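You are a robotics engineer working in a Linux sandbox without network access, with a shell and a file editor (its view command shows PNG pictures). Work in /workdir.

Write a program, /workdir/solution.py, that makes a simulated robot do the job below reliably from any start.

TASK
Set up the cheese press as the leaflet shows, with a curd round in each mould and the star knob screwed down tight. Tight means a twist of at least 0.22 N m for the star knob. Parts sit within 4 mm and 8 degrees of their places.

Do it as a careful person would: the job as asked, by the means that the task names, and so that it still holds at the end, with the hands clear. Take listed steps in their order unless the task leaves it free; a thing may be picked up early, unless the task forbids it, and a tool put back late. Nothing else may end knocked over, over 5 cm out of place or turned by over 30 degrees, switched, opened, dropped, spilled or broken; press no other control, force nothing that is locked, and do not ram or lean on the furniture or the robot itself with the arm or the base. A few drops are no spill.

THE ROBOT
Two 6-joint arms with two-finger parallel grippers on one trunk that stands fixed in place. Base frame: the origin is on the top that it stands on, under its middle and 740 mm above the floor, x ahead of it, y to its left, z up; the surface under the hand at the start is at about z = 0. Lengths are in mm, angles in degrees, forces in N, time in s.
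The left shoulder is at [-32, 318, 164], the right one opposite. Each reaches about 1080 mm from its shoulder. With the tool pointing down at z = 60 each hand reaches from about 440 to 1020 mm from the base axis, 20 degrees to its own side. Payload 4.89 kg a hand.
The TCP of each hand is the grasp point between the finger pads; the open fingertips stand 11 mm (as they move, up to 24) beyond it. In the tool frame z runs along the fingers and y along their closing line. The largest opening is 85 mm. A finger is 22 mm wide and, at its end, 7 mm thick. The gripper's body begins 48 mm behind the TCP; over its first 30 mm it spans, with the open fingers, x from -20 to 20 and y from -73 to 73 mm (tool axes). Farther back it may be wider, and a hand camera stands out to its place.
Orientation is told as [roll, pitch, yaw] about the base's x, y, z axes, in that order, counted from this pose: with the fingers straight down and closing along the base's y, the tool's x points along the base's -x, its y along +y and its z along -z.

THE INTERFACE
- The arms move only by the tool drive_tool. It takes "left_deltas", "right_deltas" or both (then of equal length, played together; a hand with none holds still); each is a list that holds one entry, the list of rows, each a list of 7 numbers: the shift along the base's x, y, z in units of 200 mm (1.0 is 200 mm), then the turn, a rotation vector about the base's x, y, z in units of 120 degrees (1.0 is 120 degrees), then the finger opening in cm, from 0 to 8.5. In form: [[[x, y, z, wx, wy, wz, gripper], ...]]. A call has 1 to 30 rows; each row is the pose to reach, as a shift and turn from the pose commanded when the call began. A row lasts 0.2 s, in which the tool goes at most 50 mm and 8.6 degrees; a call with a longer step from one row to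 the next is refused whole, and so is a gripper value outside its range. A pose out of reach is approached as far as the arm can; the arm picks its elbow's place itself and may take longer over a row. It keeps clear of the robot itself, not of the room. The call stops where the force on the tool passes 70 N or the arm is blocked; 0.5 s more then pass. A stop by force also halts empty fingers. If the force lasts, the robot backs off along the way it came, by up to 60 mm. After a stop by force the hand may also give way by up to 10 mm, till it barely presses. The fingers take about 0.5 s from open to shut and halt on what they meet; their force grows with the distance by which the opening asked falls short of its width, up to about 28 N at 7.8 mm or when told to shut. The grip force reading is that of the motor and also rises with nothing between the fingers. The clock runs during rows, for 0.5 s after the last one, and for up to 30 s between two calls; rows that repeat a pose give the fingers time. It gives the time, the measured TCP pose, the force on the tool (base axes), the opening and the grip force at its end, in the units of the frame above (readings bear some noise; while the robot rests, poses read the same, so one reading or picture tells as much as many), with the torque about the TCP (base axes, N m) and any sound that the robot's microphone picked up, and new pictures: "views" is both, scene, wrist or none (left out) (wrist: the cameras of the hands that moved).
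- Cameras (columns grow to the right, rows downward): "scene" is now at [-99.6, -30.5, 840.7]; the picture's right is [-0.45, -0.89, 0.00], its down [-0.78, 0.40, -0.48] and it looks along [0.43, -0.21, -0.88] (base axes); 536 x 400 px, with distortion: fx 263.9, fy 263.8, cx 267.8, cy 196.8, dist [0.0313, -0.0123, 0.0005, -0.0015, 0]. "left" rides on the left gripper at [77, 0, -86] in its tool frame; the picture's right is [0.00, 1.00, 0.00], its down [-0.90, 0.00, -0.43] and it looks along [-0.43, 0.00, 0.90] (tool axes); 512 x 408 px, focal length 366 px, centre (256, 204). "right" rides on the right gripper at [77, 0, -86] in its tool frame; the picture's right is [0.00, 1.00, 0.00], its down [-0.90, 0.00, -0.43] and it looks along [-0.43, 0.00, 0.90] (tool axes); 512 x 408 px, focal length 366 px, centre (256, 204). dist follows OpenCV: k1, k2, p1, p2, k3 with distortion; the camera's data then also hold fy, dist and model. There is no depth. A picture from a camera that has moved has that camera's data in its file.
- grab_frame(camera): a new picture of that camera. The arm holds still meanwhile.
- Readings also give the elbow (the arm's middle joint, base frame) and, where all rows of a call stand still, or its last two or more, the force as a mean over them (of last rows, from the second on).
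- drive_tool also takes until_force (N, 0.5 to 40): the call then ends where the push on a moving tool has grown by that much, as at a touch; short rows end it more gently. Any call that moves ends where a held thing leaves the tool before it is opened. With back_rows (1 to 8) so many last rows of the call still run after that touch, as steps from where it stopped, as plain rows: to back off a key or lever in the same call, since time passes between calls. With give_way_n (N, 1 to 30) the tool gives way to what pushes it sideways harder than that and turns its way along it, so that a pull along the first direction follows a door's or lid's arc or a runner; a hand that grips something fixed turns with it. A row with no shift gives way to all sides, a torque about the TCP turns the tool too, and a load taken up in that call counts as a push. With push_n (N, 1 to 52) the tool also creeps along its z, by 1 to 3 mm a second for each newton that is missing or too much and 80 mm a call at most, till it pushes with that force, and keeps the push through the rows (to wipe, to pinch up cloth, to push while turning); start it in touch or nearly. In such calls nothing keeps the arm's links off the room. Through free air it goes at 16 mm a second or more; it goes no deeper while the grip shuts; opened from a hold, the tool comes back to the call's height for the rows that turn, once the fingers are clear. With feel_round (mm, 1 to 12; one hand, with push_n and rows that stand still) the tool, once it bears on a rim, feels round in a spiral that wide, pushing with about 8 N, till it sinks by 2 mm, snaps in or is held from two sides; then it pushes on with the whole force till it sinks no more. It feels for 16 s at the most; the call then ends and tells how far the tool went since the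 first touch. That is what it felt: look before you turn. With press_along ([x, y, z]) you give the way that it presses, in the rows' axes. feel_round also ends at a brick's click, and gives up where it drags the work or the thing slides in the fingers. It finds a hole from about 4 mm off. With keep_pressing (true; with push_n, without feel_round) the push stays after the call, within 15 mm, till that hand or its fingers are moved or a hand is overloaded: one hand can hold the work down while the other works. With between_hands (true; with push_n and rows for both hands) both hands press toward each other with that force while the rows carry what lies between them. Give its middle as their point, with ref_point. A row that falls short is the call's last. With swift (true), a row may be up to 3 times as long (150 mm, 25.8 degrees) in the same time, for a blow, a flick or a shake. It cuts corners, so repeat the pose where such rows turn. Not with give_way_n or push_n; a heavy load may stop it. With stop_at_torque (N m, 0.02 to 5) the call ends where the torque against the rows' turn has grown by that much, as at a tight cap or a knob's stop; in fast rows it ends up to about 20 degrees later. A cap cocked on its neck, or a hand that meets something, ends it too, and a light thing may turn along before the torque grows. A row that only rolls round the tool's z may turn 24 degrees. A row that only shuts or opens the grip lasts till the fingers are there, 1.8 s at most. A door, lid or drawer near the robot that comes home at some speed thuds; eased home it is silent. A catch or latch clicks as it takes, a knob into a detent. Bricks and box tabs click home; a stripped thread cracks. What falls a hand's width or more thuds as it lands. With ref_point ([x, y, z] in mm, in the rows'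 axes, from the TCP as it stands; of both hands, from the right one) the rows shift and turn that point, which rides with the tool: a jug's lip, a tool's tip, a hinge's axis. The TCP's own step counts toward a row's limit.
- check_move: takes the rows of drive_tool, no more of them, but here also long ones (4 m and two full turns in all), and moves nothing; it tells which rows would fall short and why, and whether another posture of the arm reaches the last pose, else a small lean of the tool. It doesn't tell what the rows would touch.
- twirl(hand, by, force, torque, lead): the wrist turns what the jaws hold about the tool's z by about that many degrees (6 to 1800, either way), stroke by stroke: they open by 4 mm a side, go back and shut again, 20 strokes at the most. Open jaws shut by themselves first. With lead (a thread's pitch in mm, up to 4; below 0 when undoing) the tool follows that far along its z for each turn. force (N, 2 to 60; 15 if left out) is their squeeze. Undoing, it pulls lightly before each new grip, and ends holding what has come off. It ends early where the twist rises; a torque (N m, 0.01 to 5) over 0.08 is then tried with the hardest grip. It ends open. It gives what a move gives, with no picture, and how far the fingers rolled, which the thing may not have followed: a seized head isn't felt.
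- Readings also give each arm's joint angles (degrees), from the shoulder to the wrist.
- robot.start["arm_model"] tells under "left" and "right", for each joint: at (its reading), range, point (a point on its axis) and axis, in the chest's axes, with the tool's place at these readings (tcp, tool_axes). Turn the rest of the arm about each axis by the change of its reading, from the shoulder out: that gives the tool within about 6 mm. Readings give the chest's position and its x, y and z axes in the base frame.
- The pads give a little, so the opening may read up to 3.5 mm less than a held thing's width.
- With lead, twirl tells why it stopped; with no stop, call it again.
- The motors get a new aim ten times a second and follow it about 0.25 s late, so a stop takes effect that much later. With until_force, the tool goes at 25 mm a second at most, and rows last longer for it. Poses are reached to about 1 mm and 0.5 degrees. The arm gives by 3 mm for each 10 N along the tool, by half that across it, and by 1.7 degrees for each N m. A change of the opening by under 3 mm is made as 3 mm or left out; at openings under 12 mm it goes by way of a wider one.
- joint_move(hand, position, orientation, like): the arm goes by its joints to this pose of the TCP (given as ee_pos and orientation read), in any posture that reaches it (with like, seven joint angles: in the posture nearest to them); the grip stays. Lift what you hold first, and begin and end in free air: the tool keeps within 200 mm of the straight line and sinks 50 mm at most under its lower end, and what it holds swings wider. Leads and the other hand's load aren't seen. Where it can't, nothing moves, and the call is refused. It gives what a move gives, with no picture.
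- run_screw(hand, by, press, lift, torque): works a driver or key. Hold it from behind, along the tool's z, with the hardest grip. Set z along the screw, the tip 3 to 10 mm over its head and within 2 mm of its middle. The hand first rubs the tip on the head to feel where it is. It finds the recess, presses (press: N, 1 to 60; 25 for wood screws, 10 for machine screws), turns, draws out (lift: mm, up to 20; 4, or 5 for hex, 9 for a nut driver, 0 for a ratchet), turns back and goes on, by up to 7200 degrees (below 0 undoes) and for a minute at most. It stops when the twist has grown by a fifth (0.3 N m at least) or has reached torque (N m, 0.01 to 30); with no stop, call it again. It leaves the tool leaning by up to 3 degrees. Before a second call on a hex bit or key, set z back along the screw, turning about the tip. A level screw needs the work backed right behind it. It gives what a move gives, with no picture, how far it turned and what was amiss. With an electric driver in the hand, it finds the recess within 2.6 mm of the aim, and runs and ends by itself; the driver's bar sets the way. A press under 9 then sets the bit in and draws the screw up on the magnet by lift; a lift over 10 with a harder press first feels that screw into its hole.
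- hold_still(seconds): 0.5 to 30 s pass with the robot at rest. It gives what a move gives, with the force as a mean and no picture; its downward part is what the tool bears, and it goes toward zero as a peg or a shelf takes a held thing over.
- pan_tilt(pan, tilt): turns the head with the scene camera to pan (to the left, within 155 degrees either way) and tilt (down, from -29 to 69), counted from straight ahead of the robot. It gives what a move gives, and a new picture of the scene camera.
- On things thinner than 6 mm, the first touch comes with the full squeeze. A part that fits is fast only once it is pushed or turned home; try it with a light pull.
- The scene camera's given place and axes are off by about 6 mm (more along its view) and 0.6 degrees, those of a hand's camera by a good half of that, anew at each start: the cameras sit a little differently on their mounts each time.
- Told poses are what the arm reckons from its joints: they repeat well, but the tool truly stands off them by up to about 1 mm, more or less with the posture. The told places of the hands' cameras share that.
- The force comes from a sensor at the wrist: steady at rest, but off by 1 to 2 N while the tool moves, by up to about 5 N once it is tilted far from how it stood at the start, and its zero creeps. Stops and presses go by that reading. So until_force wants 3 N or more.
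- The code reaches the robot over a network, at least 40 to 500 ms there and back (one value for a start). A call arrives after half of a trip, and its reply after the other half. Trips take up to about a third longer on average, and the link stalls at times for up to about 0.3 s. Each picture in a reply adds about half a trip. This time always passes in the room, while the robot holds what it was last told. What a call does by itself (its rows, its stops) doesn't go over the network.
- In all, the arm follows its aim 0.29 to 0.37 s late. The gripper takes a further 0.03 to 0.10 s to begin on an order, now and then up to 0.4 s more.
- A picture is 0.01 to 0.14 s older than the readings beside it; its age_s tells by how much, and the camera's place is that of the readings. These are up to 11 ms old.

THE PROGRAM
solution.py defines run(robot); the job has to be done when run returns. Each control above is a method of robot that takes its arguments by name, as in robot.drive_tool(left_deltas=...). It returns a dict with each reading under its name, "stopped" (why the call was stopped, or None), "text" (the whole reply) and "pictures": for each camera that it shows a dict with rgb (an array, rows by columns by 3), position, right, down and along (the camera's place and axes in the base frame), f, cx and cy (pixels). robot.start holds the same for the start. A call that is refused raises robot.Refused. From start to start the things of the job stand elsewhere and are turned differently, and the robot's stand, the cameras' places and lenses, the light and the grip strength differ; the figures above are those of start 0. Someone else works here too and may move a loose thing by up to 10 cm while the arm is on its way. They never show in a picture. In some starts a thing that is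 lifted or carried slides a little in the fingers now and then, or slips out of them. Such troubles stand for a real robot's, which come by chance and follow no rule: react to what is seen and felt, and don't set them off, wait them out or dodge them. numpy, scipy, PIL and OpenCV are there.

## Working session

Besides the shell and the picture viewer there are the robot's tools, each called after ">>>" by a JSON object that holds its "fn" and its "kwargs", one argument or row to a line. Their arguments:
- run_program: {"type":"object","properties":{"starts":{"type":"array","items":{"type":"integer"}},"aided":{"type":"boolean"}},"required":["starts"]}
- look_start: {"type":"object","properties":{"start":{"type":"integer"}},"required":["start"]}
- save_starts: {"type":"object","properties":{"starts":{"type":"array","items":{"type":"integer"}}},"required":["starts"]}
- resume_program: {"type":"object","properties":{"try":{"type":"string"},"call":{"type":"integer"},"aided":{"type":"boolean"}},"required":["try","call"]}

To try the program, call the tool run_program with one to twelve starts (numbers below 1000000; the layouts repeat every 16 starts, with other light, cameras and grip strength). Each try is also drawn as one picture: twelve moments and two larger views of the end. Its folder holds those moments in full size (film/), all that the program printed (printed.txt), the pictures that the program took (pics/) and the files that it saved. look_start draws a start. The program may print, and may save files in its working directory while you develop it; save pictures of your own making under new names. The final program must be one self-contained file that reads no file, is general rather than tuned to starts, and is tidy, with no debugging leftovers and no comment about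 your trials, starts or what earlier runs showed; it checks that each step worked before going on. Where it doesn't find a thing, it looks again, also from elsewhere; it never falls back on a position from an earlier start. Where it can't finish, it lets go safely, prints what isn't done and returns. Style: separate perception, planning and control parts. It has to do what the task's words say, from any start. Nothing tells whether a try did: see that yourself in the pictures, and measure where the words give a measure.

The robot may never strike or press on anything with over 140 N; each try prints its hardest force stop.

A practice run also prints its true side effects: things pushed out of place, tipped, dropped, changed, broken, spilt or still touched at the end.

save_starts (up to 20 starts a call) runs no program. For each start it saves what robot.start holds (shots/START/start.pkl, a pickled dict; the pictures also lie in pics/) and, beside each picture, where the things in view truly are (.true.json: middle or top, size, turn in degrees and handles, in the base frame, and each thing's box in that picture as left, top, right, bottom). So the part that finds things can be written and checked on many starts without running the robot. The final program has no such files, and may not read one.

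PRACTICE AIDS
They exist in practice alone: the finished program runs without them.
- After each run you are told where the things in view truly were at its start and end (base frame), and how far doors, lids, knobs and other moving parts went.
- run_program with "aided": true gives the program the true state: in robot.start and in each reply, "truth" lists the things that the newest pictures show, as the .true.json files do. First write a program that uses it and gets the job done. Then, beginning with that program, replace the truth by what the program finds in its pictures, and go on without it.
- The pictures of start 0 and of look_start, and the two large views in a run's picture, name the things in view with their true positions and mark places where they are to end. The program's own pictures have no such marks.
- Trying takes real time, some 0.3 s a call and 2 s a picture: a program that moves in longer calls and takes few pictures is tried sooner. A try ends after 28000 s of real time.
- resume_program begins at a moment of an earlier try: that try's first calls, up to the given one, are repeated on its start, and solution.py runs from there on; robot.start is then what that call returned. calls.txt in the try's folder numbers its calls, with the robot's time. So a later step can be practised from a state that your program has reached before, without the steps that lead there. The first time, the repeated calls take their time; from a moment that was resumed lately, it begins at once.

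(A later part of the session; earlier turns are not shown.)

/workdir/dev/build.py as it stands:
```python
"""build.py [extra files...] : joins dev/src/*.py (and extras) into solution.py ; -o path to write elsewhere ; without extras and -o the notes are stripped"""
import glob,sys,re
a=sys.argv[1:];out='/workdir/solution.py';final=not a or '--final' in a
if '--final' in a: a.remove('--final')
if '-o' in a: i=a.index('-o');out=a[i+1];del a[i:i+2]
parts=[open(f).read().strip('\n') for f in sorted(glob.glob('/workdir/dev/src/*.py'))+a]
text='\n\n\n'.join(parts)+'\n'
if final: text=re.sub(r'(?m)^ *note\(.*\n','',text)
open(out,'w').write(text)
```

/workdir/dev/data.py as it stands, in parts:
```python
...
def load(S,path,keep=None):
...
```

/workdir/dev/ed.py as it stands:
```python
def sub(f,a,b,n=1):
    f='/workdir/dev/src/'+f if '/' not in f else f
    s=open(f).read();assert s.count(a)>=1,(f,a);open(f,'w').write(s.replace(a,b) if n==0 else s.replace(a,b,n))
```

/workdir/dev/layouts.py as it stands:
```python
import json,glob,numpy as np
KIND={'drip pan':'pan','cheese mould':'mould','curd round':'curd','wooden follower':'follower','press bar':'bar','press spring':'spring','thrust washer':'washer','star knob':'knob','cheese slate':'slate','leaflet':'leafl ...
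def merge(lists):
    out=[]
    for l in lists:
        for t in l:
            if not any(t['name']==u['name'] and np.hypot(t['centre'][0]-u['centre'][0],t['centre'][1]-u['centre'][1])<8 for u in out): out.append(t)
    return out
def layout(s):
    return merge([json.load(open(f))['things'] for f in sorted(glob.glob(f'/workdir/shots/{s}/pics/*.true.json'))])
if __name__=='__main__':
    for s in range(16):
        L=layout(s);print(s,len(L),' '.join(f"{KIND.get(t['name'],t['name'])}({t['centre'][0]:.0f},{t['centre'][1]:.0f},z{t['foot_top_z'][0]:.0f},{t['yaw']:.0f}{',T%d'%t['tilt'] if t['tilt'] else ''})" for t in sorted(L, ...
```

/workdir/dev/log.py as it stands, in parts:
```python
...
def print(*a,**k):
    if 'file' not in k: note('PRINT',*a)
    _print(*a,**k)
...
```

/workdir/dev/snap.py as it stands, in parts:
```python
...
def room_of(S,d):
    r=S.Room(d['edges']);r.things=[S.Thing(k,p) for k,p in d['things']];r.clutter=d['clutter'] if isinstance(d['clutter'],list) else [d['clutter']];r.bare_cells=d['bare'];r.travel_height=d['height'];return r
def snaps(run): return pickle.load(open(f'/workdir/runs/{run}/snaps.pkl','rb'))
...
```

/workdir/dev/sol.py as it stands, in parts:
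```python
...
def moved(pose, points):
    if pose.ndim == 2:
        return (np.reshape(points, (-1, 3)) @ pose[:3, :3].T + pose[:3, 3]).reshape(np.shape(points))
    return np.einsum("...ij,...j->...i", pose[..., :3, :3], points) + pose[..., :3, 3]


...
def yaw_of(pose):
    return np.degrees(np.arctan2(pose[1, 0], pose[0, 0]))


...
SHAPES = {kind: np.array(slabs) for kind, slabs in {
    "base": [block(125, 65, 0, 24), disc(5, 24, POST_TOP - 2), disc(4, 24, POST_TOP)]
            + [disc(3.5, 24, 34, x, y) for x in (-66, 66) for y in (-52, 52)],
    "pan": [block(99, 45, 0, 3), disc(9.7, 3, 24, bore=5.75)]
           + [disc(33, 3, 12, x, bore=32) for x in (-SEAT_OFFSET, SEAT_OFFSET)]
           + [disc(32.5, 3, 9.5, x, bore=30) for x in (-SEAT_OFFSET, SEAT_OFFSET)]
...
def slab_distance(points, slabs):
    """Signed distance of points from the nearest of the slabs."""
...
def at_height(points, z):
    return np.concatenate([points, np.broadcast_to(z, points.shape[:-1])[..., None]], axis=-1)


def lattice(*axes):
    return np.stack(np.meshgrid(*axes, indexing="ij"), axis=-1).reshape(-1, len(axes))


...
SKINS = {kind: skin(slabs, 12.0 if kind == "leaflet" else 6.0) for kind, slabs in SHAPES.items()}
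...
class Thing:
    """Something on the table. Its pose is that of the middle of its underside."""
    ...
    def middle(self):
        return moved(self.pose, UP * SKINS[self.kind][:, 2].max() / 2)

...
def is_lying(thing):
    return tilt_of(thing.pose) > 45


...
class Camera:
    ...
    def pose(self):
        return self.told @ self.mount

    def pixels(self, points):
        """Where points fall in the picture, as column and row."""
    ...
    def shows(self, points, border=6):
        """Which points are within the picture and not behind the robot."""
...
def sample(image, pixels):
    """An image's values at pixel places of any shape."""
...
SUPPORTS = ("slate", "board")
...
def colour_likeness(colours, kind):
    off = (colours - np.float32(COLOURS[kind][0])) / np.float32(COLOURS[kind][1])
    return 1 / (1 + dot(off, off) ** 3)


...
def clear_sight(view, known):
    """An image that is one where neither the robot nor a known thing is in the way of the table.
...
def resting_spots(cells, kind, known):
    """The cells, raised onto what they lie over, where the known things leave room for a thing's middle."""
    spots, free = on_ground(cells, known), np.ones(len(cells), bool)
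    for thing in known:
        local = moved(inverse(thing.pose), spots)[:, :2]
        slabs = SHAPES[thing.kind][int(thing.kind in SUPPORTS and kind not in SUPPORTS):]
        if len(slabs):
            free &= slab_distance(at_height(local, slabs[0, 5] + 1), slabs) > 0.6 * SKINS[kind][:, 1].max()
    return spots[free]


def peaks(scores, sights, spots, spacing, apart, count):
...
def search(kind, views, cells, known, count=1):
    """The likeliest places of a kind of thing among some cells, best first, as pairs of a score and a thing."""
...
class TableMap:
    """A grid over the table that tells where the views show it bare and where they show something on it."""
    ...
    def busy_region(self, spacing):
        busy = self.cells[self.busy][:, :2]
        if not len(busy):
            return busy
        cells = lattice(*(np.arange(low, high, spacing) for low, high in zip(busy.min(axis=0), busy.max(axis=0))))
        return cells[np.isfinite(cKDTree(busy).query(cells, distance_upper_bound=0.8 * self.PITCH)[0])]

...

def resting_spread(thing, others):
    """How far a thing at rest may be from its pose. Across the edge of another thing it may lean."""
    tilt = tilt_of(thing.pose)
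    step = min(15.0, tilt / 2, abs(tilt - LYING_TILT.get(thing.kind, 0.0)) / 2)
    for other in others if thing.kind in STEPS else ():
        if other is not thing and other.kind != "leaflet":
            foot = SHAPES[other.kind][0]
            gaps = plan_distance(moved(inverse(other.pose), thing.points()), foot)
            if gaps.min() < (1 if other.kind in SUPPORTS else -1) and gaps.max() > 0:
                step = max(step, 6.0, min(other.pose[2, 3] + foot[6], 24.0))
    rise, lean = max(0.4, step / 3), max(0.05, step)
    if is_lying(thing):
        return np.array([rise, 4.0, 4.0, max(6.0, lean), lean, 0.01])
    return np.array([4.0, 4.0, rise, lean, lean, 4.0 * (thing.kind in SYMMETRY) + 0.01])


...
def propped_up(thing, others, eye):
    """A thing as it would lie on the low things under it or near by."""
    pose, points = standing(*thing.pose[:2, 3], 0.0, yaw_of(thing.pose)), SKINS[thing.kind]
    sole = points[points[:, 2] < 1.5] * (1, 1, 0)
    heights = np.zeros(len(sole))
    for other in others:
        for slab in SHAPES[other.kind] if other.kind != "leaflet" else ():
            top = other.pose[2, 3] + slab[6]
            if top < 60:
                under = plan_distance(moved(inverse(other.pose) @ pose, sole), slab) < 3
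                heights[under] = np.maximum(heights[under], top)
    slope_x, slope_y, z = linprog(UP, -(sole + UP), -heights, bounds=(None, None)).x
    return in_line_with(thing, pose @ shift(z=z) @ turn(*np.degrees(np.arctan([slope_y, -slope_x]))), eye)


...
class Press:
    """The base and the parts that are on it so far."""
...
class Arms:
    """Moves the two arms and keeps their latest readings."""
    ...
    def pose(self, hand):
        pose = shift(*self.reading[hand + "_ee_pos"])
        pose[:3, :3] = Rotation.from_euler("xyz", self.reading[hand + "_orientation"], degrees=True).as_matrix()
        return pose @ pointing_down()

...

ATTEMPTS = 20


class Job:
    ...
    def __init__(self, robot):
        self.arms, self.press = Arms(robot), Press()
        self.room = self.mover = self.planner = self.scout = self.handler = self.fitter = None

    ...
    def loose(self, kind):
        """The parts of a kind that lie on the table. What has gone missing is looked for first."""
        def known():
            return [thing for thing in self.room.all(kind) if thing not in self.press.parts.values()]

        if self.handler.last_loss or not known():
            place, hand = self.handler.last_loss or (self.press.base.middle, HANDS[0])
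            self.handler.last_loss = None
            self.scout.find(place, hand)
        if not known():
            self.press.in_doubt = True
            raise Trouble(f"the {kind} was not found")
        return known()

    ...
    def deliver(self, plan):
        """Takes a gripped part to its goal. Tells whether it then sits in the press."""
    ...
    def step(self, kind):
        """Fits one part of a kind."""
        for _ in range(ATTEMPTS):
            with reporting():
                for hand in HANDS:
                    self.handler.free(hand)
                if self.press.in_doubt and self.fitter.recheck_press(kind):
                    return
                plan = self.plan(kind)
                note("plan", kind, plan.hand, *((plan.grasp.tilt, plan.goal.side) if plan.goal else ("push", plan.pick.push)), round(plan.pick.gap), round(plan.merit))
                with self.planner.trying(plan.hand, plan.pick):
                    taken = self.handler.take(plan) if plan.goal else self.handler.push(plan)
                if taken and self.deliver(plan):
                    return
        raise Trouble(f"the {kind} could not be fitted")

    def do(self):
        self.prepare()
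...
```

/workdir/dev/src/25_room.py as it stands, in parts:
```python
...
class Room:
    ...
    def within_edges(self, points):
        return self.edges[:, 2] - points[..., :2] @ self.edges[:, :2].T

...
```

```bash
cd /workdir/dev; export OMP_NUM_THREADS=1 OPENBLAS_NUM_THREADS=1; cat data.py; cat > t42.py <<'E'
import sol as S,numpy as np,cv2,data,snap,sys
from sol import *
np.set_printoptions(precision=2,suppress=True,linewidth=200)
run='048_start83'
V=data.load(S,f'/workdir/runs/{run}/log.pkl',lambda l:l['n']<=190)
P=np.array([251.,-593,46])
for v in V:
    if v.cam!='right': continue
    for p in (P,np.array([316.,-572,46])):
        if v.shows(p[None])[0]:
            c=sample(v.colours,v.pixels(p[None]))[0];print(v.log['n'],p,sample(v.rgb,v.pixels(p[None]))[0],c,colour_likeness(c,'curd'))
W=[v for v in V if v.log['n'] in(173,175,178)]
room=snap.room_of(S,snap.snaps(run)[162]);room.things=[Thing(k,p) for k,p in W[0].log['things']]
t=TableMap(room,W)
for s,th in search('curd',W,t.busy_region(3.0),room.things,2): print(round(s,2),th.middle)
E
python3 t42.py
```

```text
"""loads logged pictures as Views"""
import pickle,glob,cv2,numpy as np
from layouts import KIND,merge
class _R: Refused=Exception
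def load(S,path,keep=None):
    out=[];O={}
    for l in pickle.load(open(path,'rb')):
        for cam,p in l['picture'].items():
            if l['tag']=='scene' and cam!='scene': continue
            if keep and not keep(l): continue
            p=dict(p);p['rgb']=cv2.imdecode(p['rgb'],1)
            r=_R();r.start=dict(l['reading'],pictures={cam:p});a=S.Arms(r);a.optics[cam]=O.setdefault(cam,a.optics[cam])
            v=a.view(cam)
            if l.get('mount') is not None: v.mount=l['mount']
            v.cam=cam;v.tag=l['tag'];v.truth=l['reading'].get('truth',[]);v.raw=p['rgb'];v.reading=l['reading'];v.extra=l.get('extra');v.log=l;out.append(v)
    return out
def true_thing(S,t):
    k=KIND.get(t['name'])
    if k is None: return None
    return S.Thing(k,S.standing(*t['centre'][:2],t['foot_top_z'][0],t['yaw']))
def surveys():
    return {int(p.split('start')[1].split('/')[0]):p for p in sorted(glob.glob('/workdir/runs/009_*/log.pkl')+glob.glob('/workdir/runs/010_*/log.pkl'))}
43 [ 316. -572.   46.] [182.   178.31 157.25] [0.22 0.04 0.48] 0.9998534
47 [ 251. -593.   46.] [105.34 130.22 112.42] [-0.    0.02  0.18] 0.0118598845
47 [ 316. -572.   46.] [192.78 190.29 169.27] [0.21 0.05 0.54] 0.9979748
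49 [ 251. -593.   46.] [110.8  139.77 119.37] [-0.02  0.01  0.23] 0.007896662
49 [ 316. -572.   46.] [205.34 202.83 180.01] [0.21 0.04 0.59] 0.99799806
59 [ 316. -572.   46.] [212.43 209.19 187.8 ] [0.21 0.06 0.63] 0.98174125
165 [ 251. -593.   46.] [104.55 128.51 111.36] [0.   0.02 0.14] 0.01342788
165 [ 316. -572.   46.] [176.32 172.88 150.83] [0.22 0.03 0.43] 0.99999917
168 [ 316. -572.   46.] [76.01 95.17 81.99] [-0.01  0.02 -0.13] 0.00602437
171 [ 251. -593.   46.] [186.13 183.34 161.48] [0.22 0.04 0.48] 0.99996805
171 [ 316. -572.   46.] [ 90.25 114.46  97.66] [-0.02  0.01  0.03] 0.006040366
173 [ 251. -593.   46.] [178.17 175.26 155.66] [0.22 0.04 0.45] 0.9998055
173 [ 316. -572.   46.] [ 88.19 111.2   95.12] [-0.02  0.01  0.01] 0.0066481484
175 [ 251. -593.   46.] [199.52 195.96 172.99] [0.22 0.04 0.55] 0.9997652
175 [ 316. -572.   46.] [100.82 125.82 107.79] [-0.01  0.01  0.12] 0.009540053
178 [ 251. -593.   46.] [185.29 182.1  160.25] [0.22 0.03 0.48] 0.9999894
178 [ 316. -572.   46.] [ 93.21 116.44  99.72] [-0.01  0.01  0.05] 0.00867184
180 [ 251. -593.   46.] [196.54 193.79 171.35] [0.22 0.04 0.54] 0.9998248
182 [ 251. -593.   46.] [195.8  192.12 168.47] [0.22 0.03 0.53] 0.99996257
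182 [ 316. -572.   46.] [ 93.83 117.23 100.13] [-0.01  0.01  0.06] 0.008686264
184 [ 316. -572.   46.] [101.82 125.2  108.7 ] [0.   0.02 0.12] 0.013424894
188 [ 316. -572.   46.] [ 99.96 123.9  106.6 ] [-0.    0.01  0.11] 0.010987387
0.16 [ 550.  -359.    30.5]
0.16 [ 547.  -356.    31.5]
0.12 [ 259. -602.   23.]
0.11 [ 259. -602.   24.]
```

```bash
cd /workdir/dev; export OMP_NUM_THREADS=1 OPENBLAS_NUM_THREADS=1; cat >> t42.py <<'E'
for th in room.things: print(th.kind,th.pose[:3,3],round(yaw_of(th.pose)))
print(room.edges, room.within_edges(P))
print(len(resting_spots(P[None,:2],'curd',room.things)))
cells=lattice(*[np.arange(-30.,31,3)]*2)+P[:2]
print(len(resting_spots(cells,'curd',room.things)),len(cells))
for v in W:
    cs=clear_sight(v,room.things);print(sample(cs,v.pixels(P[None])))
E
python3 t42.py | tail -26
```

```text
0.16 [ 547.  -356.    31.5]
0.12 [ 259. -602.   23.]
0.11 [ 259. -602.   24.]
leaflet [568. 106.   0.] -27
base [ 272.04 -223.39   -0.76] 135
board [ 512.52 -290.03   -0.34] 132
slate [ 445.28 -393.08    0.81] 138
bar [ 169.82 -341.59    0.58] 122
follower [ 393.05 -525.2     0.43] 0
follower [ 536.29 -185.49    0.52] 0
knob [ 646.14 -451.46    0.33] 33
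washer [ 522.52 -329.      6.94] 2
spring [ 389.75 -437.75    9.7 ] 45
pan [ 271.9  -222.1    24.32] 135
mould [ 234.71 -185.71   28.24] 135
mould [ 308.87 -259.29   28.22] 135
curd [ 306.7  -258.86   31.74] 135
[[   0.71    0.71  707.11]
 [  -0.71    0.71  388.91]
 [  -0.71   -0.71  346.48]
 [   0.71   -0.71 1088.94]] [948.94 985.71 104.65 492.15]
0
151 441
[1.]
[1.]
[1.]
```

```bash
cd /workdir/dev; export OMP_NUM_THREADS=1 OPENBLAS_NUM_THREADS=1; grep -n "plan_distance\|\[:, :2\]$" src/*.py | cut -c1-170; python3 - <<'E'
from ed import sub
sub('src/14_search.py','''        local = moved(inverse(thing.pose), spots)[:, :2]
        slabs = SHAPES[thing.kind][int(thing.kind in SUPPORTS and kind not in SUPPORTS):]
        if len(slabs):
            free &= slab_distance(at_height(local, slabs[0, 5] + 1), slabs) > 0.6 * SKINS[kind][:, 1].max()
''','''        slabs = SHAPES[thing.kind][int(thing.kind in SUPPORTS and kind not in SUPPORTS):]
        if len(slabs):
            level = thing.middle[2] if is_lying(thing) else thing.pose[2, 3] + slabs[0, 5] + 1
            gaps = slab_distance(moved(inverse(thing.pose), at_height(cells, level)), slabs)
            free &= gaps > 0.6 * SKINS[kind][:, 1].max()
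''')
sub('src/16_stock.py','''        if other is not thing and other.kind != "leaflet":
            foot''','''        if other is not thing and may_prop(other):
            foot''')
sub('src/16_stock.py','''        for slab in SHAPES[other.kind] if other.kind != "leaflet" else ():''','''        for slab in SHAPES[other.kind] if may_prop(other) else ():''')
sub('src/16_stock.py','''def resting_spread(thing, others):''','''def may_prop(thing):
    """Whether a thing has level tops that another may come to rest on."""
    return thing.kind != "leaflet" and not is_lying(thing)


def resting_spread(thing, others):''')
sub('src/60_job.py','''ATTEMPTS = 20
''','''ATTEMPTS, SEARCHES = 20, 4
''')
sub('src/60_job.py','''        self.arms, self.press = Arms(robot), Press()
''','''        self.arms, self.press, self.vain_searches = Arms(robot), Press(), 0
''')
sub('src/60_job.py','''        if not known():
            self.press.in_doubt = True
''','''        self.vain_searches = 0 if known() else self.vain_searches + 1
        if not known():
            self.press.in_doubt = True
''')
sub('src/60_job.py','''                if taken and self.deliver(plan):
                    return
''','''                if taken and self.deliver(plan):
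                    return
            if self.vain_searches == SEARCHES:
                break
''')
E
python3 build.py -o sol.py; python3 t42.py | grep -A8 "^188" | head; cat src/32_press.py; sed -n 60,112p src/40_control.py
```

```text
src/05_shapes.py:81:def plan_distance(points, slab):
src/05_shapes.py:115:    return points[plan_distance(points, slab) <= -inset]
src/14_search.py:154:            spots[plan_distance(moved(inverse(thing.pose), spots), slab) < 0, 2] = slab[6]
src/14_search.py:162:        local = moved(inverse(thing.pose), spots)[:, :2]
src/16_stock.py:36:        busy = self.cells[self.busy][:, :2]
src/16_stock.py:44:        return self.cells[::3, ::3][ndimage.binary_erosion(self.bare, iterations=4)[::3, ::3]][:, :2]
src/16_stock.py:57:            patch = self.cells[labels == label][:, :2]
src/16_stock.py:70:            gaps = plan_distance(moved(inverse(other.pose), thing.points()), foot)
src/16_stock.py:101:                under = plan_distance(moved(inverse(other.pose) @ pose, sole), slab) < 3
188 [ 316. -572.   46.] [ 99.96 123.9  106.6 ] [-0.    0.01  0.11] 0.010987387
0.59 [ 250. -596.   23.]
0.22 [ 244. -596.   24.]
0.16 [ 550.  -359.    30.5]
0.16 [ 547.  -356.    31.5]
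0.06 [ 496.  -311.    31.5]
0.04 [ 499.  -308.    30.5]
0.03 [ 532.  -284.    31.5]
leaflet [568. 106.   0.] -27
# =============================================================================
# PLANNING: what goes where on the press
# =============================================================================

STEPS = ("pan", "mould", "mould", "curd", "curd", "follower", "follower", "bar", "spring", "washer", "knob")
SEAT_HEIGHT = {"pan": 25.0, "mould": 29.0, "curd": 32.5, "follower": 78.5,
               "bar": 112.5, "spring": 128.5, "washer": 158.5, "knob": 167.0}
ENTRY_HEIGHT = {"mould": 37.0, "curd": 85.0, "follower": 85.0}
RELEASE_ABOVE_SEAT = {"curd": 20.5, "knob": 8.0}


class Press:
    """The base and the parts that are on it so far."""

    def __init__(self):
        self.base = None
        self.parts = {}
        self.in_doubt = False

    def sides(self, kind):
        """The free places for a kind: either side of the post, or on it."""
        return [side for side in ((-1, 1) if STEPS.count(kind) == 2 else (0,)) if (kind, side) not in self.parts]

    def guides(self, kind, side):
        """The things that a part has to fit onto or into."""
        if kind == "mould":
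            return [self.parts["pan", 0]]
        if kind in ("curd", "follower"):
            return [self.parts["mould", side]]
        return [self.base] + ([self.parts["follower", -1], self.parts["follower", 1]] if kind == "bar" else [])

    def seat(self, kind, side):
        """The pose in which a part belongs."""
        guides = self.guides(kind, side)
        x, y, _ = moved(guides[0].pose, np.array([side * SEAT_OFFSET * (kind == "mould"), 0.0, 0.0]))
        yaw = yaw_of(self.base.pose)
        if kind == "bar":
            along = guides[2].pose[:2, 3] - guides[1].pose[:2, 3]
            yaw = np.degrees(np.arctan2(along[1], along[0]))
        return standing(x, y, self.base.pose[2, 3] + SEAT_HEIGHT[kind], yaw)

    def goal(self, kind, side):
        """The poses in which the hand may let go of a part."""
        pose = shift(z=RELEASE_ABOVE_SEAT.get(kind, 0.0)) @ self.seat(kind, side)
        return SimpleNamespace(poses=pose @ yaws(180 if kind in ("pan", "bar") else 15), clear_of=POST_TOP, side=side)
        self.play(hand, steps_between(self.pose(hand), pose, step))

    def feel(self, hand, pose, force, step=5.0):
        """Goes slowly towards a pose until the hand is pushed with a force. Tells how far off it then is."""
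        poses = steps_between(self.pose(hand), pose, step)
        for first in range(0, len(poses), 30):
            if self.drive(hand, poses[first:first + 30], until_force=force):
                return np.linalg.norm((self.pose(hand) - pose)[:3, 3])
        self.check_arrival(hand, pose)
        return 0.0

    def feel_round(self, hand, radius, force=8.0):
        """Feels in a spiral for the hole that the load bears beside, and pushes it down into it."""
        self.drive(hand, self.pose(hand)[None], feel_round=radius, push_n=force, press_along=[0, 0, -1])

    def follow(self, hand, postures):
        """Goes through postures in straight joint moves."""
        legs = [np.linspace(one, other, int(joint_distance(one, other) / 2) + 2)
                for one, other in zip(postures, postures[1:])]
        tools = tool_poses(hand, np.vstack(legs))
        rows = np.maximum(np.linalg.norm(np.diff(tools[:, :3, 3], axis=0), axis=1) / 42,
                          np.linalg.norm(turn_between(tools[:-1], tools[1:]), axis=1) / 7.4).cumsum()
        eased = np.concatenate([[0.4], np.arange(1.1, rows[-1] - 0.4), [rows[-1] - 0.4]]).clip(0, rows[-1])
        self.play(hand, tools[np.append(np.searchsorted(rows, np.sort(eased)) + 1, -1)])

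    def grip(self, hand, opening, rows=1):
        """Sets the fingers' opening. Tells why the call was stopped, if it was."""
        self.opening[hand] = float(np.clip(opening, 0, WIDE_OPEN))
        return self.drive(hand, np.array([self.pose(hand)] * rows))

    def twirl(self, hand, angle, torque, lead):
        """Turns what is between the fingers, and ends with them open. Tells why it stopped early, if it did."""
        stopped = self.call("twirl", hand=hand, by=angle, force=25, torque=torque, lead=lead)["stopped"]
        self.opening[hand] = self.width(hand)
        return stopped

    def surroundings(self, hand):
        """What of the robot may stand in a camera's view."""
        links = [some(arm_capsules(arm, self.joints(arm)), slice(0, 5 if arm == hand else None)) for arm in HANDS]
        return [(ones[0], others[0], radii) for ones, others, radii in links]

    def view(self, camera):
        """The view in the latest reply."""
        hand = {"tool": self.pose(camera), "opening": self.width(camera)} if camera in HANDS else {}
        return self.optics[camera].view(self.reading["pictures"][camera], capsules=self.surroundings(camera), **hand)

    def look(self, hand):
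        self.call("grab_frame", camera=hand)
        return self.view(hand)

    def look_round(self, pan, tilt):
        self.call("pan_tilt", pan=pan, tilt=tilt)
        return self.view("scene")
```

```bash
cd /workdir/dev; python3 build.py log.py; rm -rf /tmp/src_049; cp -r src /tmp/src_049
```

```text
(no output)
```

>>> {"fn": "run_program", "kwargs": {
  "starts": [84,118,103,108,99,134,82,85]
}}

```text
start 84: the program ran to its end; ended at 869 s after 319 calls; force stops 0; side effects: none; picture: runs/049_start84/film.png
truly, at the start (base frame, mm): drip pan middle [2.0, -222.0, 12.0], turned -95.0 degrees; cheese mould middle [197.0, -98.0, 28.0], turned -13.0 degrees; curd round middle [415.0, -482.0, 23.0], turned 100.0 degrees; wooden follower middle [510.0, -588.0, 26.0], turned 52.0 degrees; cheese mould middle [225.0, 15.0, 28.0], turned 166.0 degrees; curd round middle [273.0, -589.0, 29.0], turned 14.0 degrees; wooden follower middle [606.0, -307.0, 26.0], turned 175.0 degrees; press bar middle [378.0, -244.0, 8.0], turned -39.0 degrees; press spring middle [424.0, -160.0, 15.0], turned -94.0 degrees; thrust washer middle [458.0, -400.0, 5.0], turned 71.0 degrees; star knob middle [513.0, -333.0, 19.0], turned 140.0 degrees; leaflet middle [609.0, 33.0, 133.0], turned -60.0 degrees; cheese slate middle [277.0, -535.0, 3.0], turned -54.0 degrees; press base middle [271.0, -294.0, 91.0], turned -45.0 degrees
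truly, at the end (base frame, mm): drip pan middle [271.0, -295.0, 37.0], turned 135.0 degrees; cheese mould middle [308.0, -332.0, 57.0], turned -58.0 degrees; curd round middle [308.0, -332.0, 55.0], turned 161.0 degrees; wooden follower middle [234.0, -259.0, 105.0], turned 97.0 degrees; cheese mould middle [234.0, -259.0, 57.0], turned 61.0 degrees; wooden follower middle [308.0, -332.0, 104.0], turned 174.0 degrees; press bar middle [271.0, -294.0, 120.0], turned -45.0 degrees; press spring middle [271.0, -295.0, 143.0], turned -169.0 degrees; star knob middle [271.0, -294.0, 178.0], turned 71.0 degrees; press base middle [271.0, -294.0, 91.0], turned -45.0 degrees; cheese slate middle [277.0, -535.0, 3.0], turned -54.0 degrees
The press is set up and its knob is tight.

start 118: the program ran to its end; ended at 929 s after 333 calls; force stops 0; side effects: none; picture: runs/049_start118/film.png
truly, at the start (base frame, mm): drip pan middle [13.0, -299.0, 12.0], turned 38.0 degrees; cheese mould middle [322.0, -46.0, 28.0], turned -60.0 degrees; curd round middle [440.0, -448.0, 26.0], turned 11.0 degrees; cheese mould middle [85.0, -79.0, 28.0], turned 178.0 degrees; curd round middle [451.0, -642.0, 23.0], turned 105.0 degrees; wooden follower middle [603.0, -582.0, 26.0], turned -12.0 degrees; press bar middle [378.0, -166.0, 8.0], turned -179.0 degrees; thrust washer middle [576.0, -320.0, 5.0], turned -162.0 degrees; star knob middle [436.0, -291.0, 11.0], turned 27.0 degrees; leaflet middle [643.0, -59.0, 133.0], turned -59.0 degrees; press base middle [271.0, -294.0, 91.0], turned -45.0 degrees; drying board middle [547.0, -400.0, 14.0], turned -45.0 degrees
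truly, at the end (base frame, mm): drip pan middle [272.0, -295.0, 37.0], turned 135.0 degrees; cheese mould middle [309.0, -332.0, 57.0], turned -57.0 degrees; wooden follower middle [235.0, -257.0, 104.0], turned -170.0 degrees; cheese mould middle [235.0, -258.0, 57.0], turned -2.0 degrees; curd round middle [233.0, -258.0, 56.0], turned 161.0 degrees; wooden follower middle [309.0, -331.0, 104.0], turned 17.0 degrees; press bar middle [271.0, -293.0, 120.0], turned 135.0 degrees; press spring middle [272.0, -293.0, 143.0], turned 136.0 degrees; thrust washer middle [271.0, -294.0, 163.0], turned -132.0 degrees; star knob middle [271.0, -294.0, 178.0], turned -79.0 degrees; press base middle [271.0, -294.0, 91.0], turned -45.0 degrees; cheese slate middle [442.0, -512.0, 3.0], turned -20.0 degrees; drying board middle [547.0, -400.0, 14.0], turned -45.0 degrees
A viewpoint was left out: there is no free way for the left arm.
A viewpoint was left out: there is no free way for the left arm.
A viewpoint was left out: there is no free way for the left arm.
A viewpoint was left out: there is no free way for the left arm.
A viewpoint was left out: there is no free way for the left arm.
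A viewpoint was left out: there is no free way for the left arm.
Setback: the mould is not between the fingers.
The press is set up and its knob is tight.

start 103: the program ran to its end; ended at 801 s after 319 calls; force stops 0; side effects: none; picture: runs/049_start103/film.png
truly, at the start (base frame, mm): drip pan middle [0.0, -229.0, 12.0], turned -89.0 degrees; cheese mould middle [228.0, 116.0, 28.0], turned -71.0 degrees; wooden follower middle [480.0, -168.0, 26.0], turned 91.0 degrees; cheese mould middle [180.0, -7.0, 28.0], turned -169.0 degrees; curd round middle [603.0, -480.0, 23.0], turned 175.0 degrees; wooden follower middle [493.0, -384.0, 26.0], turned -46.0 degrees; press bar middle [317.0, -124.0, 8.0], turned -45.0 degrees; press spring middle [667.0, -261.0, 15.0], turned -22.0 degrees; thrust washer middle [415.0, -94.0, 5.0], turned -81.0 degrees; star knob middle [340.0, -594.0, 11.0], turned 49.0 degrees; cheese slate middle [411.0, -420.0, 3.0], turned -45.0 degrees; drying board middle [547.0, -330.0, 14.0], turned -45.0 degrees; leaflet middle [614.0, 39.0, 133.0], turned -47.0 degrees; press base middle [272.0, -223.0, 91.0], turned -45.0 degrees
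truly, at the end (base frame, mm): drip pan middle [272.0, -223.0, 37.0], turned -45.0 degrees; cheese mould middle [309.0, -259.0, 57.0], turned 170.0 degrees; curd round middle [309.0, -259.0, 55.0], turned -9.0 degrees; wooden follower middle [308.0, -260.0, 104.0], turned 120.0 degrees; cheese mould middle [235.0, -187.0, 57.0], turned -124.0 degrees; curd round middle [235.0, -188.0, 55.0], turned 39.0 degrees; wooden follower middle [235.0, -187.0, 104.0], turned -16.0 degrees; press bar middle [271.0, -223.0, 120.0], turned -45.0 degrees; press spring middle [272.0, -223.0, 143.0], turned -23.0 degrees; star knob middle [271.0, -224.0, 178.0], turned -1.0 degrees; press base middle [271.0, -224.0, 91.0], turned -45.0 degrees; cheese slate middle [411.0, -420.0, 3.0], turned -45.0 degrees; drying board middle [547.0, -330.0, 14.0], turned -45.0 degrees
A rest was left out: there is no free way for the right arm.
A rest was left out: there is no free way for the right arm.
A rest was left out: there is no free way for the right arm.
The press is set up and its knob is tight.

start 108: the program ran to its end; ended at 952 s after 390 calls; force stops 0; side effects: none; picture: runs/049_start108/film.png
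truly, at the start (base frame, mm): drip pan middle [16.0, -240.0, 12.0], turned 128.0 degrees; cheese mould middle [88.0, 149.0, 28.0], turned -132.0 degrees; curd round middle [368.0, -372.0, 29.0], turned -48.0 degrees; wooden follower middle [424.0, -312.0, 26.0], turned -45.0 degrees; cheese mould middle [198.0, -9.0, 28.0], turned -93.0 degrees; curd round middle [482.0, -445.0, 29.0], turned 91.0 degrees; wooden follower middle [573.0, -121.0, 26.0], turned 172.0 degrees; press bar middle [438.0, -124.0, 8.0], turned -67.0 degrees; press spring middle [372.0, -161.0, 15.0], turned 59.0 degrees; star knob middle [538.0, -544.0, 11.0], turned 74.0 degrees; cheese slate middle [411.0, -420.0, 3.0], turned -45.0 degrees; drying board middle [547.0, -330.0, 14.0], turned -45.0 degrees; leaflet middle [682.0, 102.0, 133.0], turned -45.0 degrees; press base middle [272.0, -223.0, 91.0], turned -45.0 degrees
truly, at the end (base frame, mm): drip pan middle [272.0, -224.0, 37.0], turned -45.0 degrees; cheese mould middle [308.0, -260.0, 57.0], turned 32.0 degrees; wooden follower middle [308.0, -259.0, 104.0], turned -34.0 degrees; cheese mould middle [235.0, -186.0, 57.0], turned -153.0 degrees; curd round middle [235.0, -188.0, 55.0], turned 19.0 degrees; wooden follower middle [236.0, -186.0, 104.0], turned 141.0 degrees; press bar middle [272.0, -224.0, 120.0], turned -45.0 degrees; press spring middle [271.0, -223.0, 143.0], turned 58.0 degrees; thrust washer middle [271.0, -223.0, 163.0], turned -76.0 degrees; star knob middle [271.0, -224.0, 178.0], turned 4.0 degrees; press base middle [271.0, -224.0, 91.0], turned -45.0 degrees; cheese slate middle [411.0, -420.0, 3.0], turned -45.0 degrees; drying board middle [547.0, -330.0, 14.0], turned -45.0 degrees
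Setback: the pan sits badly in the fingers.
Setback: the pan sits badly in the fingers.
Setback: the pan sits badly in the fingers.
Setback: the right arm was stopped: stopped in row 5 (right hand): the held thing left the tool; the commanded pose is now the measured one.
Setback: the curd has slipped out of the fingers.
Setback: the left arm was stopped: stopped in row 6 (left hand): the held thing left the tool; the commanded pose is now the measured one.
Setback: the bar has slipped out of the fingers.
The press is set up and its knob is tight.

start 99: the program ran to its end; ended at 1185 s after 395 calls; force stops 0; side effects: none; picture: runs/049_start99/film.png
truly, at the start (base frame, mm): drip pan middle [71.0, -96.0, 12.0], turned 53.0 degrees; cheese mould middle [347.0, -108.0, 28.0], turned -162.0 degrees; curd round middle [316.0, -572.0, 23.0], turned -156.0 degrees; wooden follower middle [534.0, -185.0, 26.0], turned -33.0 degrees; cheese mould middle [251.0, -17.0, 28.0], turned 33.0 degrees; curd round middle [604.0, -240.0, 23.0], turned 176.0 degrees; wooden follower middle [392.0, -523.0, 26.0], turned 79.0 degrees; press bar middle [170.0, -342.0, 8.0], turned -58.0 degrees; press spring middle [400.0, -428.0, 9.0], turned 137.0 degrees; thrust washer middle [518.0, -328.0, 13.0], turned -144.0 degrees; star knob middle [644.0, -449.0, 11.0], turned 92.0 degrees; leaflet middle [567.0, 105.0, 133.0], turned -27.0 degrees; press base middle [272.0, -223.0, 91.0], turned -45.0 degrees; drying board middle [510.0, -289.0, 14.0], turned -48.0 degrees; cheese slate middle [444.0, -392.0, 3.0], turned -42.0 degrees
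truly, at the end (base frame, mm): drip pan middle [272.0, -224.0, 37.0], turned -45.0 degrees; cheese mould middle [236.0, -187.0, 57.0], turned 138.0 degrees; wooden follower middle [309.0, -262.0, 104.0], turned -18.0 degrees; cheese mould middle [309.0, -261.0, 57.0], turned 102.0 degrees; wooden follower middle [236.0, -187.0, 104.0], turned 124.0 degrees; press bar middle [271.0, -224.0, 120.0], turned -46.0 degrees; press spring middle [273.0, -223.0, 143.0], turned -70.0 degrees; star knob middle [271.0, -223.0, 178.0], turned 19.0 degrees; press base middle [271.0, -223.0, 91.0], turned -45.0 degrees; cheese slate middle [444.0, -392.0, 3.0], turned -42.0 degrees; drying board middle [510.0, -289.0, 14.0], turned -48.0 degrees
Setback: the left arm was stopped: stopped in row 5 (left hand): the held thing left the tool; the commanded pose is now the measured one.
Setback: the curd has slipped out of the fingers.
Setback: the right arm was stopped: stopped in row 5 (right hand): the held thing left the tool; the commanded pose is now the measured one.
Setback: the left arm fell short.
A rest was left out: there is no free way for the right arm.
A rest was left out: there is no free way for the right arm.
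A rest was left out: there is no free way for the right arm.
Setback: the left arm fell short.
A rest was left out: there is no free way for the right arm.
A rest was left out: there is no free way for the right arm.
A rest was left out: there is no free way for the right arm.
Setback: the right arm fell short.
Setback: the right arm fell short.
The press is set up and its knob is tight.

start 134: the program ran to its end; ended at 872 s after 322 calls; force stops 0; side effects: none; picture: runs/049_start134/film.png
truly, at the start (base frame, mm): drip pan middle [13.0, -299.0, 12.0], turned 38.0 degrees; cheese mould middle [322.0, -46.0, 28.0], turned -60.0 degrees; curd round middle [440.0, -448.0, 26.0], turned 11.0 degrees; cheese mould middle [85.0, -79.0, 28.0], turned 178.0 degrees; curd round middle [451.0, -642.0, 23.0], turned 105.0 degrees; wooden follower middle [603.0, -582.0, 26.0], turned -12.0 degrees; press bar middle [378.0, -166.0, 8.0], turned -179.0 degrees; press spring middle [682.0, -437.0, 15.0], turned 81.0 degrees; thrust washer middle [576.0, -320.0, 5.0], turned -162.0 degrees; star knob middle [436.0, -291.0, 11.0], turned 27.0 degrees; leaflet middle [643.0, -59.0, 133.0], turned -59.0 degrees; press base middle [271.0, -294.0, 91.0], turned -45.0 degrees
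truly, at the end (base frame, mm): drip pan middle [270.0, -294.0, 37.0], turned 135.0 degrees; cheese mould middle [307.0, -331.0, 57.0], turned 152.0 degrees; wooden follower middle [233.0, -257.0, 104.0], turned 145.0 degrees; cheese mould middle [233.0, -257.0, 57.0], turned 68.0 degrees; wooden follower middle [307.0, -331.0, 104.0], turned 48.0 degrees; press bar middle [271.0, -295.0, 120.0], turned 135.0 degrees; star knob middle [271.0, -294.0, 178.0], turned -86.0 degrees; press base middle [271.0, -294.0, 91.0], turned -45.0 degrees; cheese slate middle [442.0, -512.0, 3.0], turned -20.0 degrees; drying board middle [547.0, -400.0, 14.0], turned -45.0 degrees
A viewpoint was left out: there is no free way for the left arm.
A viewpoint was left out: there is no free way for the left arm.
The press is set up and its knob is tight.

start 82: the program ran to its end; ended at 768 s after 315 calls; force stops 0; side effects: none; picture: runs/049_start82/film.png
truly, at the start (base frame, mm): drip pan middle [-3.0, -179.0, 12.0], turned 52.0 degrees; cheese mould middle [348.0, -186.0, 28.0], turned 25.0 degrees; curd round middle [558.0, -535.0, 23.0], turned 84.0 degrees; wooden follower middle [478.0, -243.0, 26.0], turned -67.0 degrees; cheese mould middle [384.0, -47.0, 28.0], turned 151.0 degrees; wooden follower middle [658.0, -325.0, 26.0], turned -148.0 degrees; press bar middle [178.0, -69.0, 8.0], turned -167.0 degrees; press spring middle [433.0, -396.0, 15.0], turned -169.0 degrees; thrust washer middle [440.0, -540.0, 11.0], turned -142.0 degrees; star knob middle [381.0, -449.0, 17.0], turned 2.0 degrees; leaflet middle [592.0, 103.0, 133.0], turned -32.0 degrees; cheese slate middle [411.0, -490.0, 3.0], turned -45.0 degrees; drying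 board middle [547.0, -400.0, 14.0], turned -45.0 degrees; press base middle [272.0, -294.0, 91.0], turned -45.0 degrees
truly, at the end (base frame, mm): drip pan middle [271.0, -295.0, 37.0], turned 135.0 degrees; cheese mould middle [308.0, -332.0, 57.0], turned 70.0 degrees; curd round middle [308.0, -332.0, 55.0], turned 57.0 degrees; wooden follower middle [308.0, -330.0, 104.0], turned -37.0 degrees; cheese mould middle [235.0, -259.0, 57.0], turned 136.0 degrees; wooden follower middle [234.0, -259.0, 104.0], turned -133.0 degrees; press bar middle [272.0, -294.0, 120.0], turned 136.0 degrees; thrust washer middle [271.0, -294.0, 163.0], turned -172.0 degrees; star knob middle [271.0, -294.0, 178.0], turned -95.0 degrees; press base middle [271.0, -294.0, 91.0], turned -45.0 degrees; cheese slate middle [411.0, -490.0, 3.0], turned -45.0 degrees; drying board middle [547.0, -400.0, 14.0], turned -45.0 degrees
The press is set up and its knob is tight.

start 85: the program ran to its end; ended at 898 s after 333 calls; force stops 0; side effects: none; picture: runs/049_start85/film.png
truly, at the start (base frame, mm): drip pan middle [115.0, 160.0, 12.0], turned -124.0 degrees; cheese mould middle [-94.0, -59.0, 28.0], turned 120.0 degrees; curd round middle [441.0, -474.0, 23.0], turned 104.0 degrees; wooden follower middle [610.0, -339.0, 26.0], turned -63.0 degrees; cheese mould middle [286.0, 9.0, 28.0], turned 53.0 degrees; wooden follower middle [594.0, -190.0, 26.0], turned 176.0 degrees; press bar middle [38.0, -184.0, 8.0], turned -47.0 degrees; press spring middle [316.0, -94.0, 15.0], turned 80.0 degrees; thrust washer middle [407.0, -132.0, 13.0], turned 156.0 degrees; star knob middle [383.0, -284.0, 11.0], turned -162.0 degrees; drying board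 middle [449.0, -207.0, 14.0], turned -42.0 degrees; leaflet middle [567.0, 206.0, 133.0], turned -56.0 degrees; press base middle [201.0, -153.0, 91.0], turned -45.0 degrees; cheese slate middle [340.0, -349.0, 3.0], turned -45.0 degrees
truly, at the end (base frame, mm): drip pan middle [201.0, -153.0, 37.0], turned 135.0 degrees; cheese mould middle [163.0, -117.0, 57.0], turned 30.0 degrees; curd round middle [162.0, -118.0, 55.0], turned -168.0 degrees; wooden follower middle [163.0, -117.0, 104.0], turned -33.0 degrees; cheese mould middle [238.0, -189.0, 57.0], turned -98.0 degrees; wooden follower middle [238.0, -189.0, 104.0], turned 131.0 degrees; press bar middle [200.0, -153.0, 120.0], turned -43.0 degrees; press spring middle [202.0, -153.0, 143.0], turned 78.0 degrees; star knob middle [200.0, -152.0, 178.0], turned 66.0 degrees; press base middle [200.0, -152.0, 91.0], turned -45.0 degrees; cheese slate middle [340.0, -349.0, 3.0], turned -45.0 degrees; drying board middle [449.0, -207.0, 14.0], turned -42.0 degrees
Setback: no hand can take the washer as it was seen.
The press is set up and its knob is tight.
```

```bash
cd /workdir/dev; for r in 84 118 103 134; do echo == $r; grep -A14 "STEP pan" ../runs/049_start$r/notes.txt | grep "plan\|held\|grip {}" | head -4| cut -c1-150; done; echo; ./n.sh 049_start108 "STEP pan" 170 | head -34; cat n.sh
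```

```text
== 84
77@211 plan pan left 15 0 30 48
83@230        grip {} z 31.6 F [-0.3, 0.6, 1.1] T [-0.03, 0.02, -0.03] w 2.9 19.7  
85@232 held [0.73, 0.65, 0.72, 0.61] 6 0.73 [-0.4 -0.  -0.1] [ 0.  -0.  -0.1] 2.9
87@239 held [0.73, 0.62, 0.79, 0.69] 6 0.79 [0.7 1.1 0.2] [ 0.  -0.  -0.1] 2.9
== 118
76@244 plan pan left 0 0 30 37
83@263        grip {} z 30.3 F [0.2, 0.1, 1.6] T [-0.05, -0.05, -0.03] w 2.9 18.5  
85@266 held [0.41, 0.41, 0.57, 0.65] 30 0.66 [ 1.2 -0.7  2.3] [-0.  -0.3  0.7] 3.2
87@272 held [0.49, 0.39, 0.57, 0.47] 30 0.58 [ 0.4  2.4 -1.3] [ 0.1  0.6 -0.3] 3.2
== 103
77@188 plan pan left 15 0 30 46
83@204        grip {} z 31.1 F [0.1, 1.0, 2.4] T [-0.21, 0.01, 0.03] w 2.7 15.7  
85@206 held [0.62, 0.52, 0.61, 0.51] 30 0.62 [ 0.5 -0.2  0.1] [ 0.   0.  -0.3] 2.7
87@240 held [0.61, 0.47, 0.62, 0.58] 30 0.62 [ 0.7 -0.7  0.2] [-0.  -0.   0.2] 3.1
== 134
71@209 plan pan left 0 0 30 37
79@230        grip {} z 30.6 F [-0.7, 0.6, 0.8] T [-0.05, -0.08, -0.07] w 2.7 22.7  
81@233 held [0.59, 0.56, 0.71, 0.71] 6 0.74 [-0.   0.6  1.9] [-0.1 -0.5  0.4] 3.1
83@239 held [0.48, 0.38, 0.5, 0.6] 30 0.65 [ 0.9 -1.8 -0.3] [0.  0.1 0.5] 3.1

76@209 STEP pan
76@209 plan pan left 0 0 30 42
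79@222 locate pan [[0.9, 0.9]]
79@222 hover pan 0.8 [16.4 -239.5 -0.8] 0.0
83@231 down 0.76 [-0.3 -0.8 1.1]
84@232 grip {} z 28.2 F [-0.1, 0.5, -0.1] T [-0.16, -0.03, -0.01] w 2.8 38.1 
86@235 held [0.45, 0.34, 0.49, 0.49] 44 0.68 [-0.5 -1.5 -2.8] [0.1 -6.5 0.5] 2.8
86@235 PRINT Setback: the pan sits badly in the fingers.
87@235 held [0.83, 0.73, 0.83, 0.73] 6 0.83 [0.2 -0.2 0. ] [0. -0. 0.1] 2.8
87@235 PRINT Setback: the pan sits badly in the fingers.
88@235 held [0.83, 0.73, 0.83, 0.73] 6 0.83 [-0. 0. 0.] [0. 0. -0.] 2.8
88@235 PRINT Setback: the pan sits badly in the fingers.
89@235 held [0.83, 0.73, 0.83, 0.73] 6 0.83 [-0. -0. 0.] [0. 0. -0.] 2.8
92@245 held [0.34, 0.26, 0.34, 0.27] 44 0.51 [0.2 1.7 1.2] [-0.2 5.1 -0.7] 2.8
96@256 grip {} z 32.4 F [-0.1, 0.6, -0.3] T [-0.08, -0.02, 0.01] w 8.0 0.0 
97@258 plan pan left 0 0 30 61
99@259 locate pan [[0.86, 0.86]]
99@259 hover pan 4.9 [292. 171.8 0.1] 0.0
102@266 down 0.74 [-0.2 0.2 0.6]
103@268 grip {} z 30.7 F [0.9, 0.5, -0.1] T [-0.09, 0.16, 0.04] w 2.8 38.6 
105@270 held [0.37, 0.33, 0.45, 0.47] 30 0.72 [-0.2 1.6 -1. ] [-0. -0.4 0.1] 2.8
107@274 held [0.72, 0.63, 0.72, 0.63] 6 0.72 [-0. 0. 0.] [0. 0. 0.] 2.8
107@274 guide base 0.76 [0.4 -0.4 -0.2]
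110@279 held [0.72, 0.63, 0.71, 0.62] 6 0.72 [0.1 -0.4 0.1] [0. -0. 0.2] 2.8
112@283 lowered 147.0 0.4
113@289 lowered 10.0 -0.1
114@292 lowered 0.0 1.5
115@293 grip {} z 55.4 F [0.0, 0.3, 0.2] T [-0.05, -0.01, 0.0] w 8.0 0.1 
117@296 placed 1 0.85 [0.7 0.3 -0.2] [-0.1 -0.1 -0.2] [1.0]
117@296 STEP mould
117@296 plan mould left 0 1 30 64
119@301 locate mould [[0.92, 0.92]]
119@301 hover mould 1.5 [198.6 -7.8 -0.5] 0.1
122@307 down 0.73 [0.1 -0.1 0.3]
#!/bin/bash
# n.sh run_dir [from-pattern]
sed -n "/${2:-.}/,\$p" /workdir/runs/$1/notes.txt | sed 's/stopped in row \([0-9]*\) ([a-z]* hand): the force on the tool changed by as much as was asked/FS\1/; s/; the commanded pose now.*//; s/np.float64//g; s/array//g; s/  */ /g; s/\[ /[/g' | grep -v "feel {'until_force'.*[0-9] *$" | cut -c1-${3:-200}
```

```bash
cd /workdir/dev; grep -n "PRINT\|plan \|rest \|STEP" ../runs/049_start99/notes.txt | sed -n 8,70p | cut -c1-150; echo; grep -A22 "STEP washer" ../runs/049_start85/notes.txt | cut -c1-170
```

```text
49:121@332 plan mould left 0 -1 30 65
71:143@390 STEP curd
72:143@390 plan curd left 0 -1 30 72
83:154@414 PRINT Setback: the left arm was stopped: stopped in row 5 (left hand): the held thing left the tool; the commanded pose is now the measured
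86:157@418 PRINT Setback: the curd has slipped out of the fingers.
89:161@426 plan curd right 0 -1 30 63
112:185@479 STEP curd
113:185@479 plan curd right -45.0 None 28 4
114:185@479 rest left [  0.  -5.  40.  35.  90. 120.] -60
117:188@490 plan curd right 45.0 None 26 8
128:199@518 PRINT Setback: the right arm was stopped: stopped in row 5 (right hand): the held thing left the tool; the commanded pose is now the measu
134:208@539 plan curd right 0 1 30 71
157:232@583 STEP follower
158:232@583 plan follower left 0 -1 30 70
159:232@583 rest right [ 0.  -5.  40.  35.  90.  25.5] -57
176:252@626 STEP follower
177:252@626 plan follower right 0 1 30 64
178:252@626 rest left [  0.  -5.  40.  35.  90. 120.] -67
195:272@669 STEP bar
196:272@669 plan bar left 0 0 30 25
197:272@669 rest right [-160.   -22.    62.    40.    90.    40.5] -79
202:279@692 PRINT Setback: the left arm fell short.
203:280@694 plan bar left 0 0 30 27
204:280@694 rest right [144. -22.  62.  40.  90.  41.] 49
205:280@694 PRINT A rest was left out: there is no free way for the right arm.
206:280@694 rest right [144.  -5.  40.  35.  90.  41.] 49
207:280@694 PRINT A rest was left out: there is no free way for the right arm.
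208:280@694 rest right [144. -24.  90.  66.  90.  41.] 49
209:280@694 PRINT A rest was left out: there is no free way for the right arm.
214:285@738 PRINT Setback: the left arm fell short.
215:286@740 plan bar left -15 0 28 32
216:286@740 rest right [144. -22.  62.  40.  90.  41.] 47
217:286@740 PRINT A rest was left out: there is no free way for the right arm.
218:286@740 rest right [144.  -5.  40.  35.  90.  41.] 47
219:286@740 PRINT A rest was left out: there is no free way for the right arm.
220:286@740 rest right [144. -24.  90.  66.  90.  41.] 47
221:286@740 PRINT A rest was left out: there is no free way for the right arm.
242:307@810 STEP spring
243:307@810 plan spring right 0 0 4 30
244:307@810 rest left [ 0.  -5.  40.  35.  90.  18.1] -16
247:310@828 plan spring right -45.0 0 5 12
252:314@840 PRINT Setback: the right arm fell short.
253:315@843 plan spring right 45.0 0 5 7
258:320@858 PRINT Setback: the right arm fell short.
259:321@860 plan spring right push [-34.   30.9   0. ] 3 3
262:324@871 plan spring right -45.0 0 3 8
281:345@914 STEP washer
282:345@914 plan washer right 0 0 11 63
304:366@954 STEP knob
305:366@954 plan knob right 0 0 30 67
327:394@1181 PRINT The press is set up and its knob is tight.

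275@610 STEP washer
282@632 locate washer [[0.86, 0.86]]
282@632 PRINT Setback: no hand can take the washer as it was seen.
282@632 plan washer left 0 0 2 47
284@638 locate washer [[0.84, 0.84]]
284@638 hover washer 2.3 [ 405.9 -132.4    8.5] 3.2
284@638 plan washer left 0 0 14 70
286@641 locate washer [[0.82, 0.82], [0.78, 0.82], [0.78, 0.82], [0.78, 0.82], [0.78, 0.82], [0.79, 0.83], [0.78, 0.82]]
286@641 hover washer 2.0 [ 405.6 -132.7    9.6] 2.1
288@647        feel {'until_force': 5.0} z 34.5 F [1.0, 0.1, -0.1] T [-0.03, 0.15, -0.02] w 42.1 0.0  
289@647 down 0.89 [-0.3  0.  -0. ]
290@648        grip {} z 34.0 F [0.2, 0.1, 0.0] T [-0.03, 0.05, -0.02] w 28.1 27.5  
292@650 held [0.83, 0.81, 0.87, 0.81] 6 0.87 [-0.2  1.2 -0. ] [ 0.  0. -0.] 28.1
294@653 held [0.84, 0.72, 0.84, 0.78] 6 0.84 [-0.4  0.3  0. ] [ 0.  0. -0.] 28.1
294@653 guide base 0.78 [ 0.2 -0.5  0.2]
296@656        feel {'until_force': 5.0} z 215.8 F [0.3, -0.1, -0.3] T [0.02, 0.04, -0.02] w 28.1 27.7  
297@656 held [0.78, 0.78, 0.77, 0.78] 6 0.78 [ 0.9 -0.2 -0.4] [ 0.  4. -0.] 28.1
299@660        feel {'until_force': 4.5} z 196.0 F [0.1, -0.1, -0.2] T [0.0, 0.02, -0.02] w 28.1 27.9  
299@660 lowered 13.5 -0.4
300@662        feel {'until_force': 8.0} z 192.5 F [-0.1, -0.2, -0.4] T [0.03, 0.0, -0.01] w 28.1 28.6  
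300@662 lowered 10.0 -0.4
301@664        feel {'until_force': 4.5} z 184.9 F [0.1, -0.2, 0.3] T [0.03, 0.03, -0.01] w 28.1 28.0 stopped in row 8 (left hand): the force on the tool changed by as mu
301@664 lowered 0.0 2.0
```

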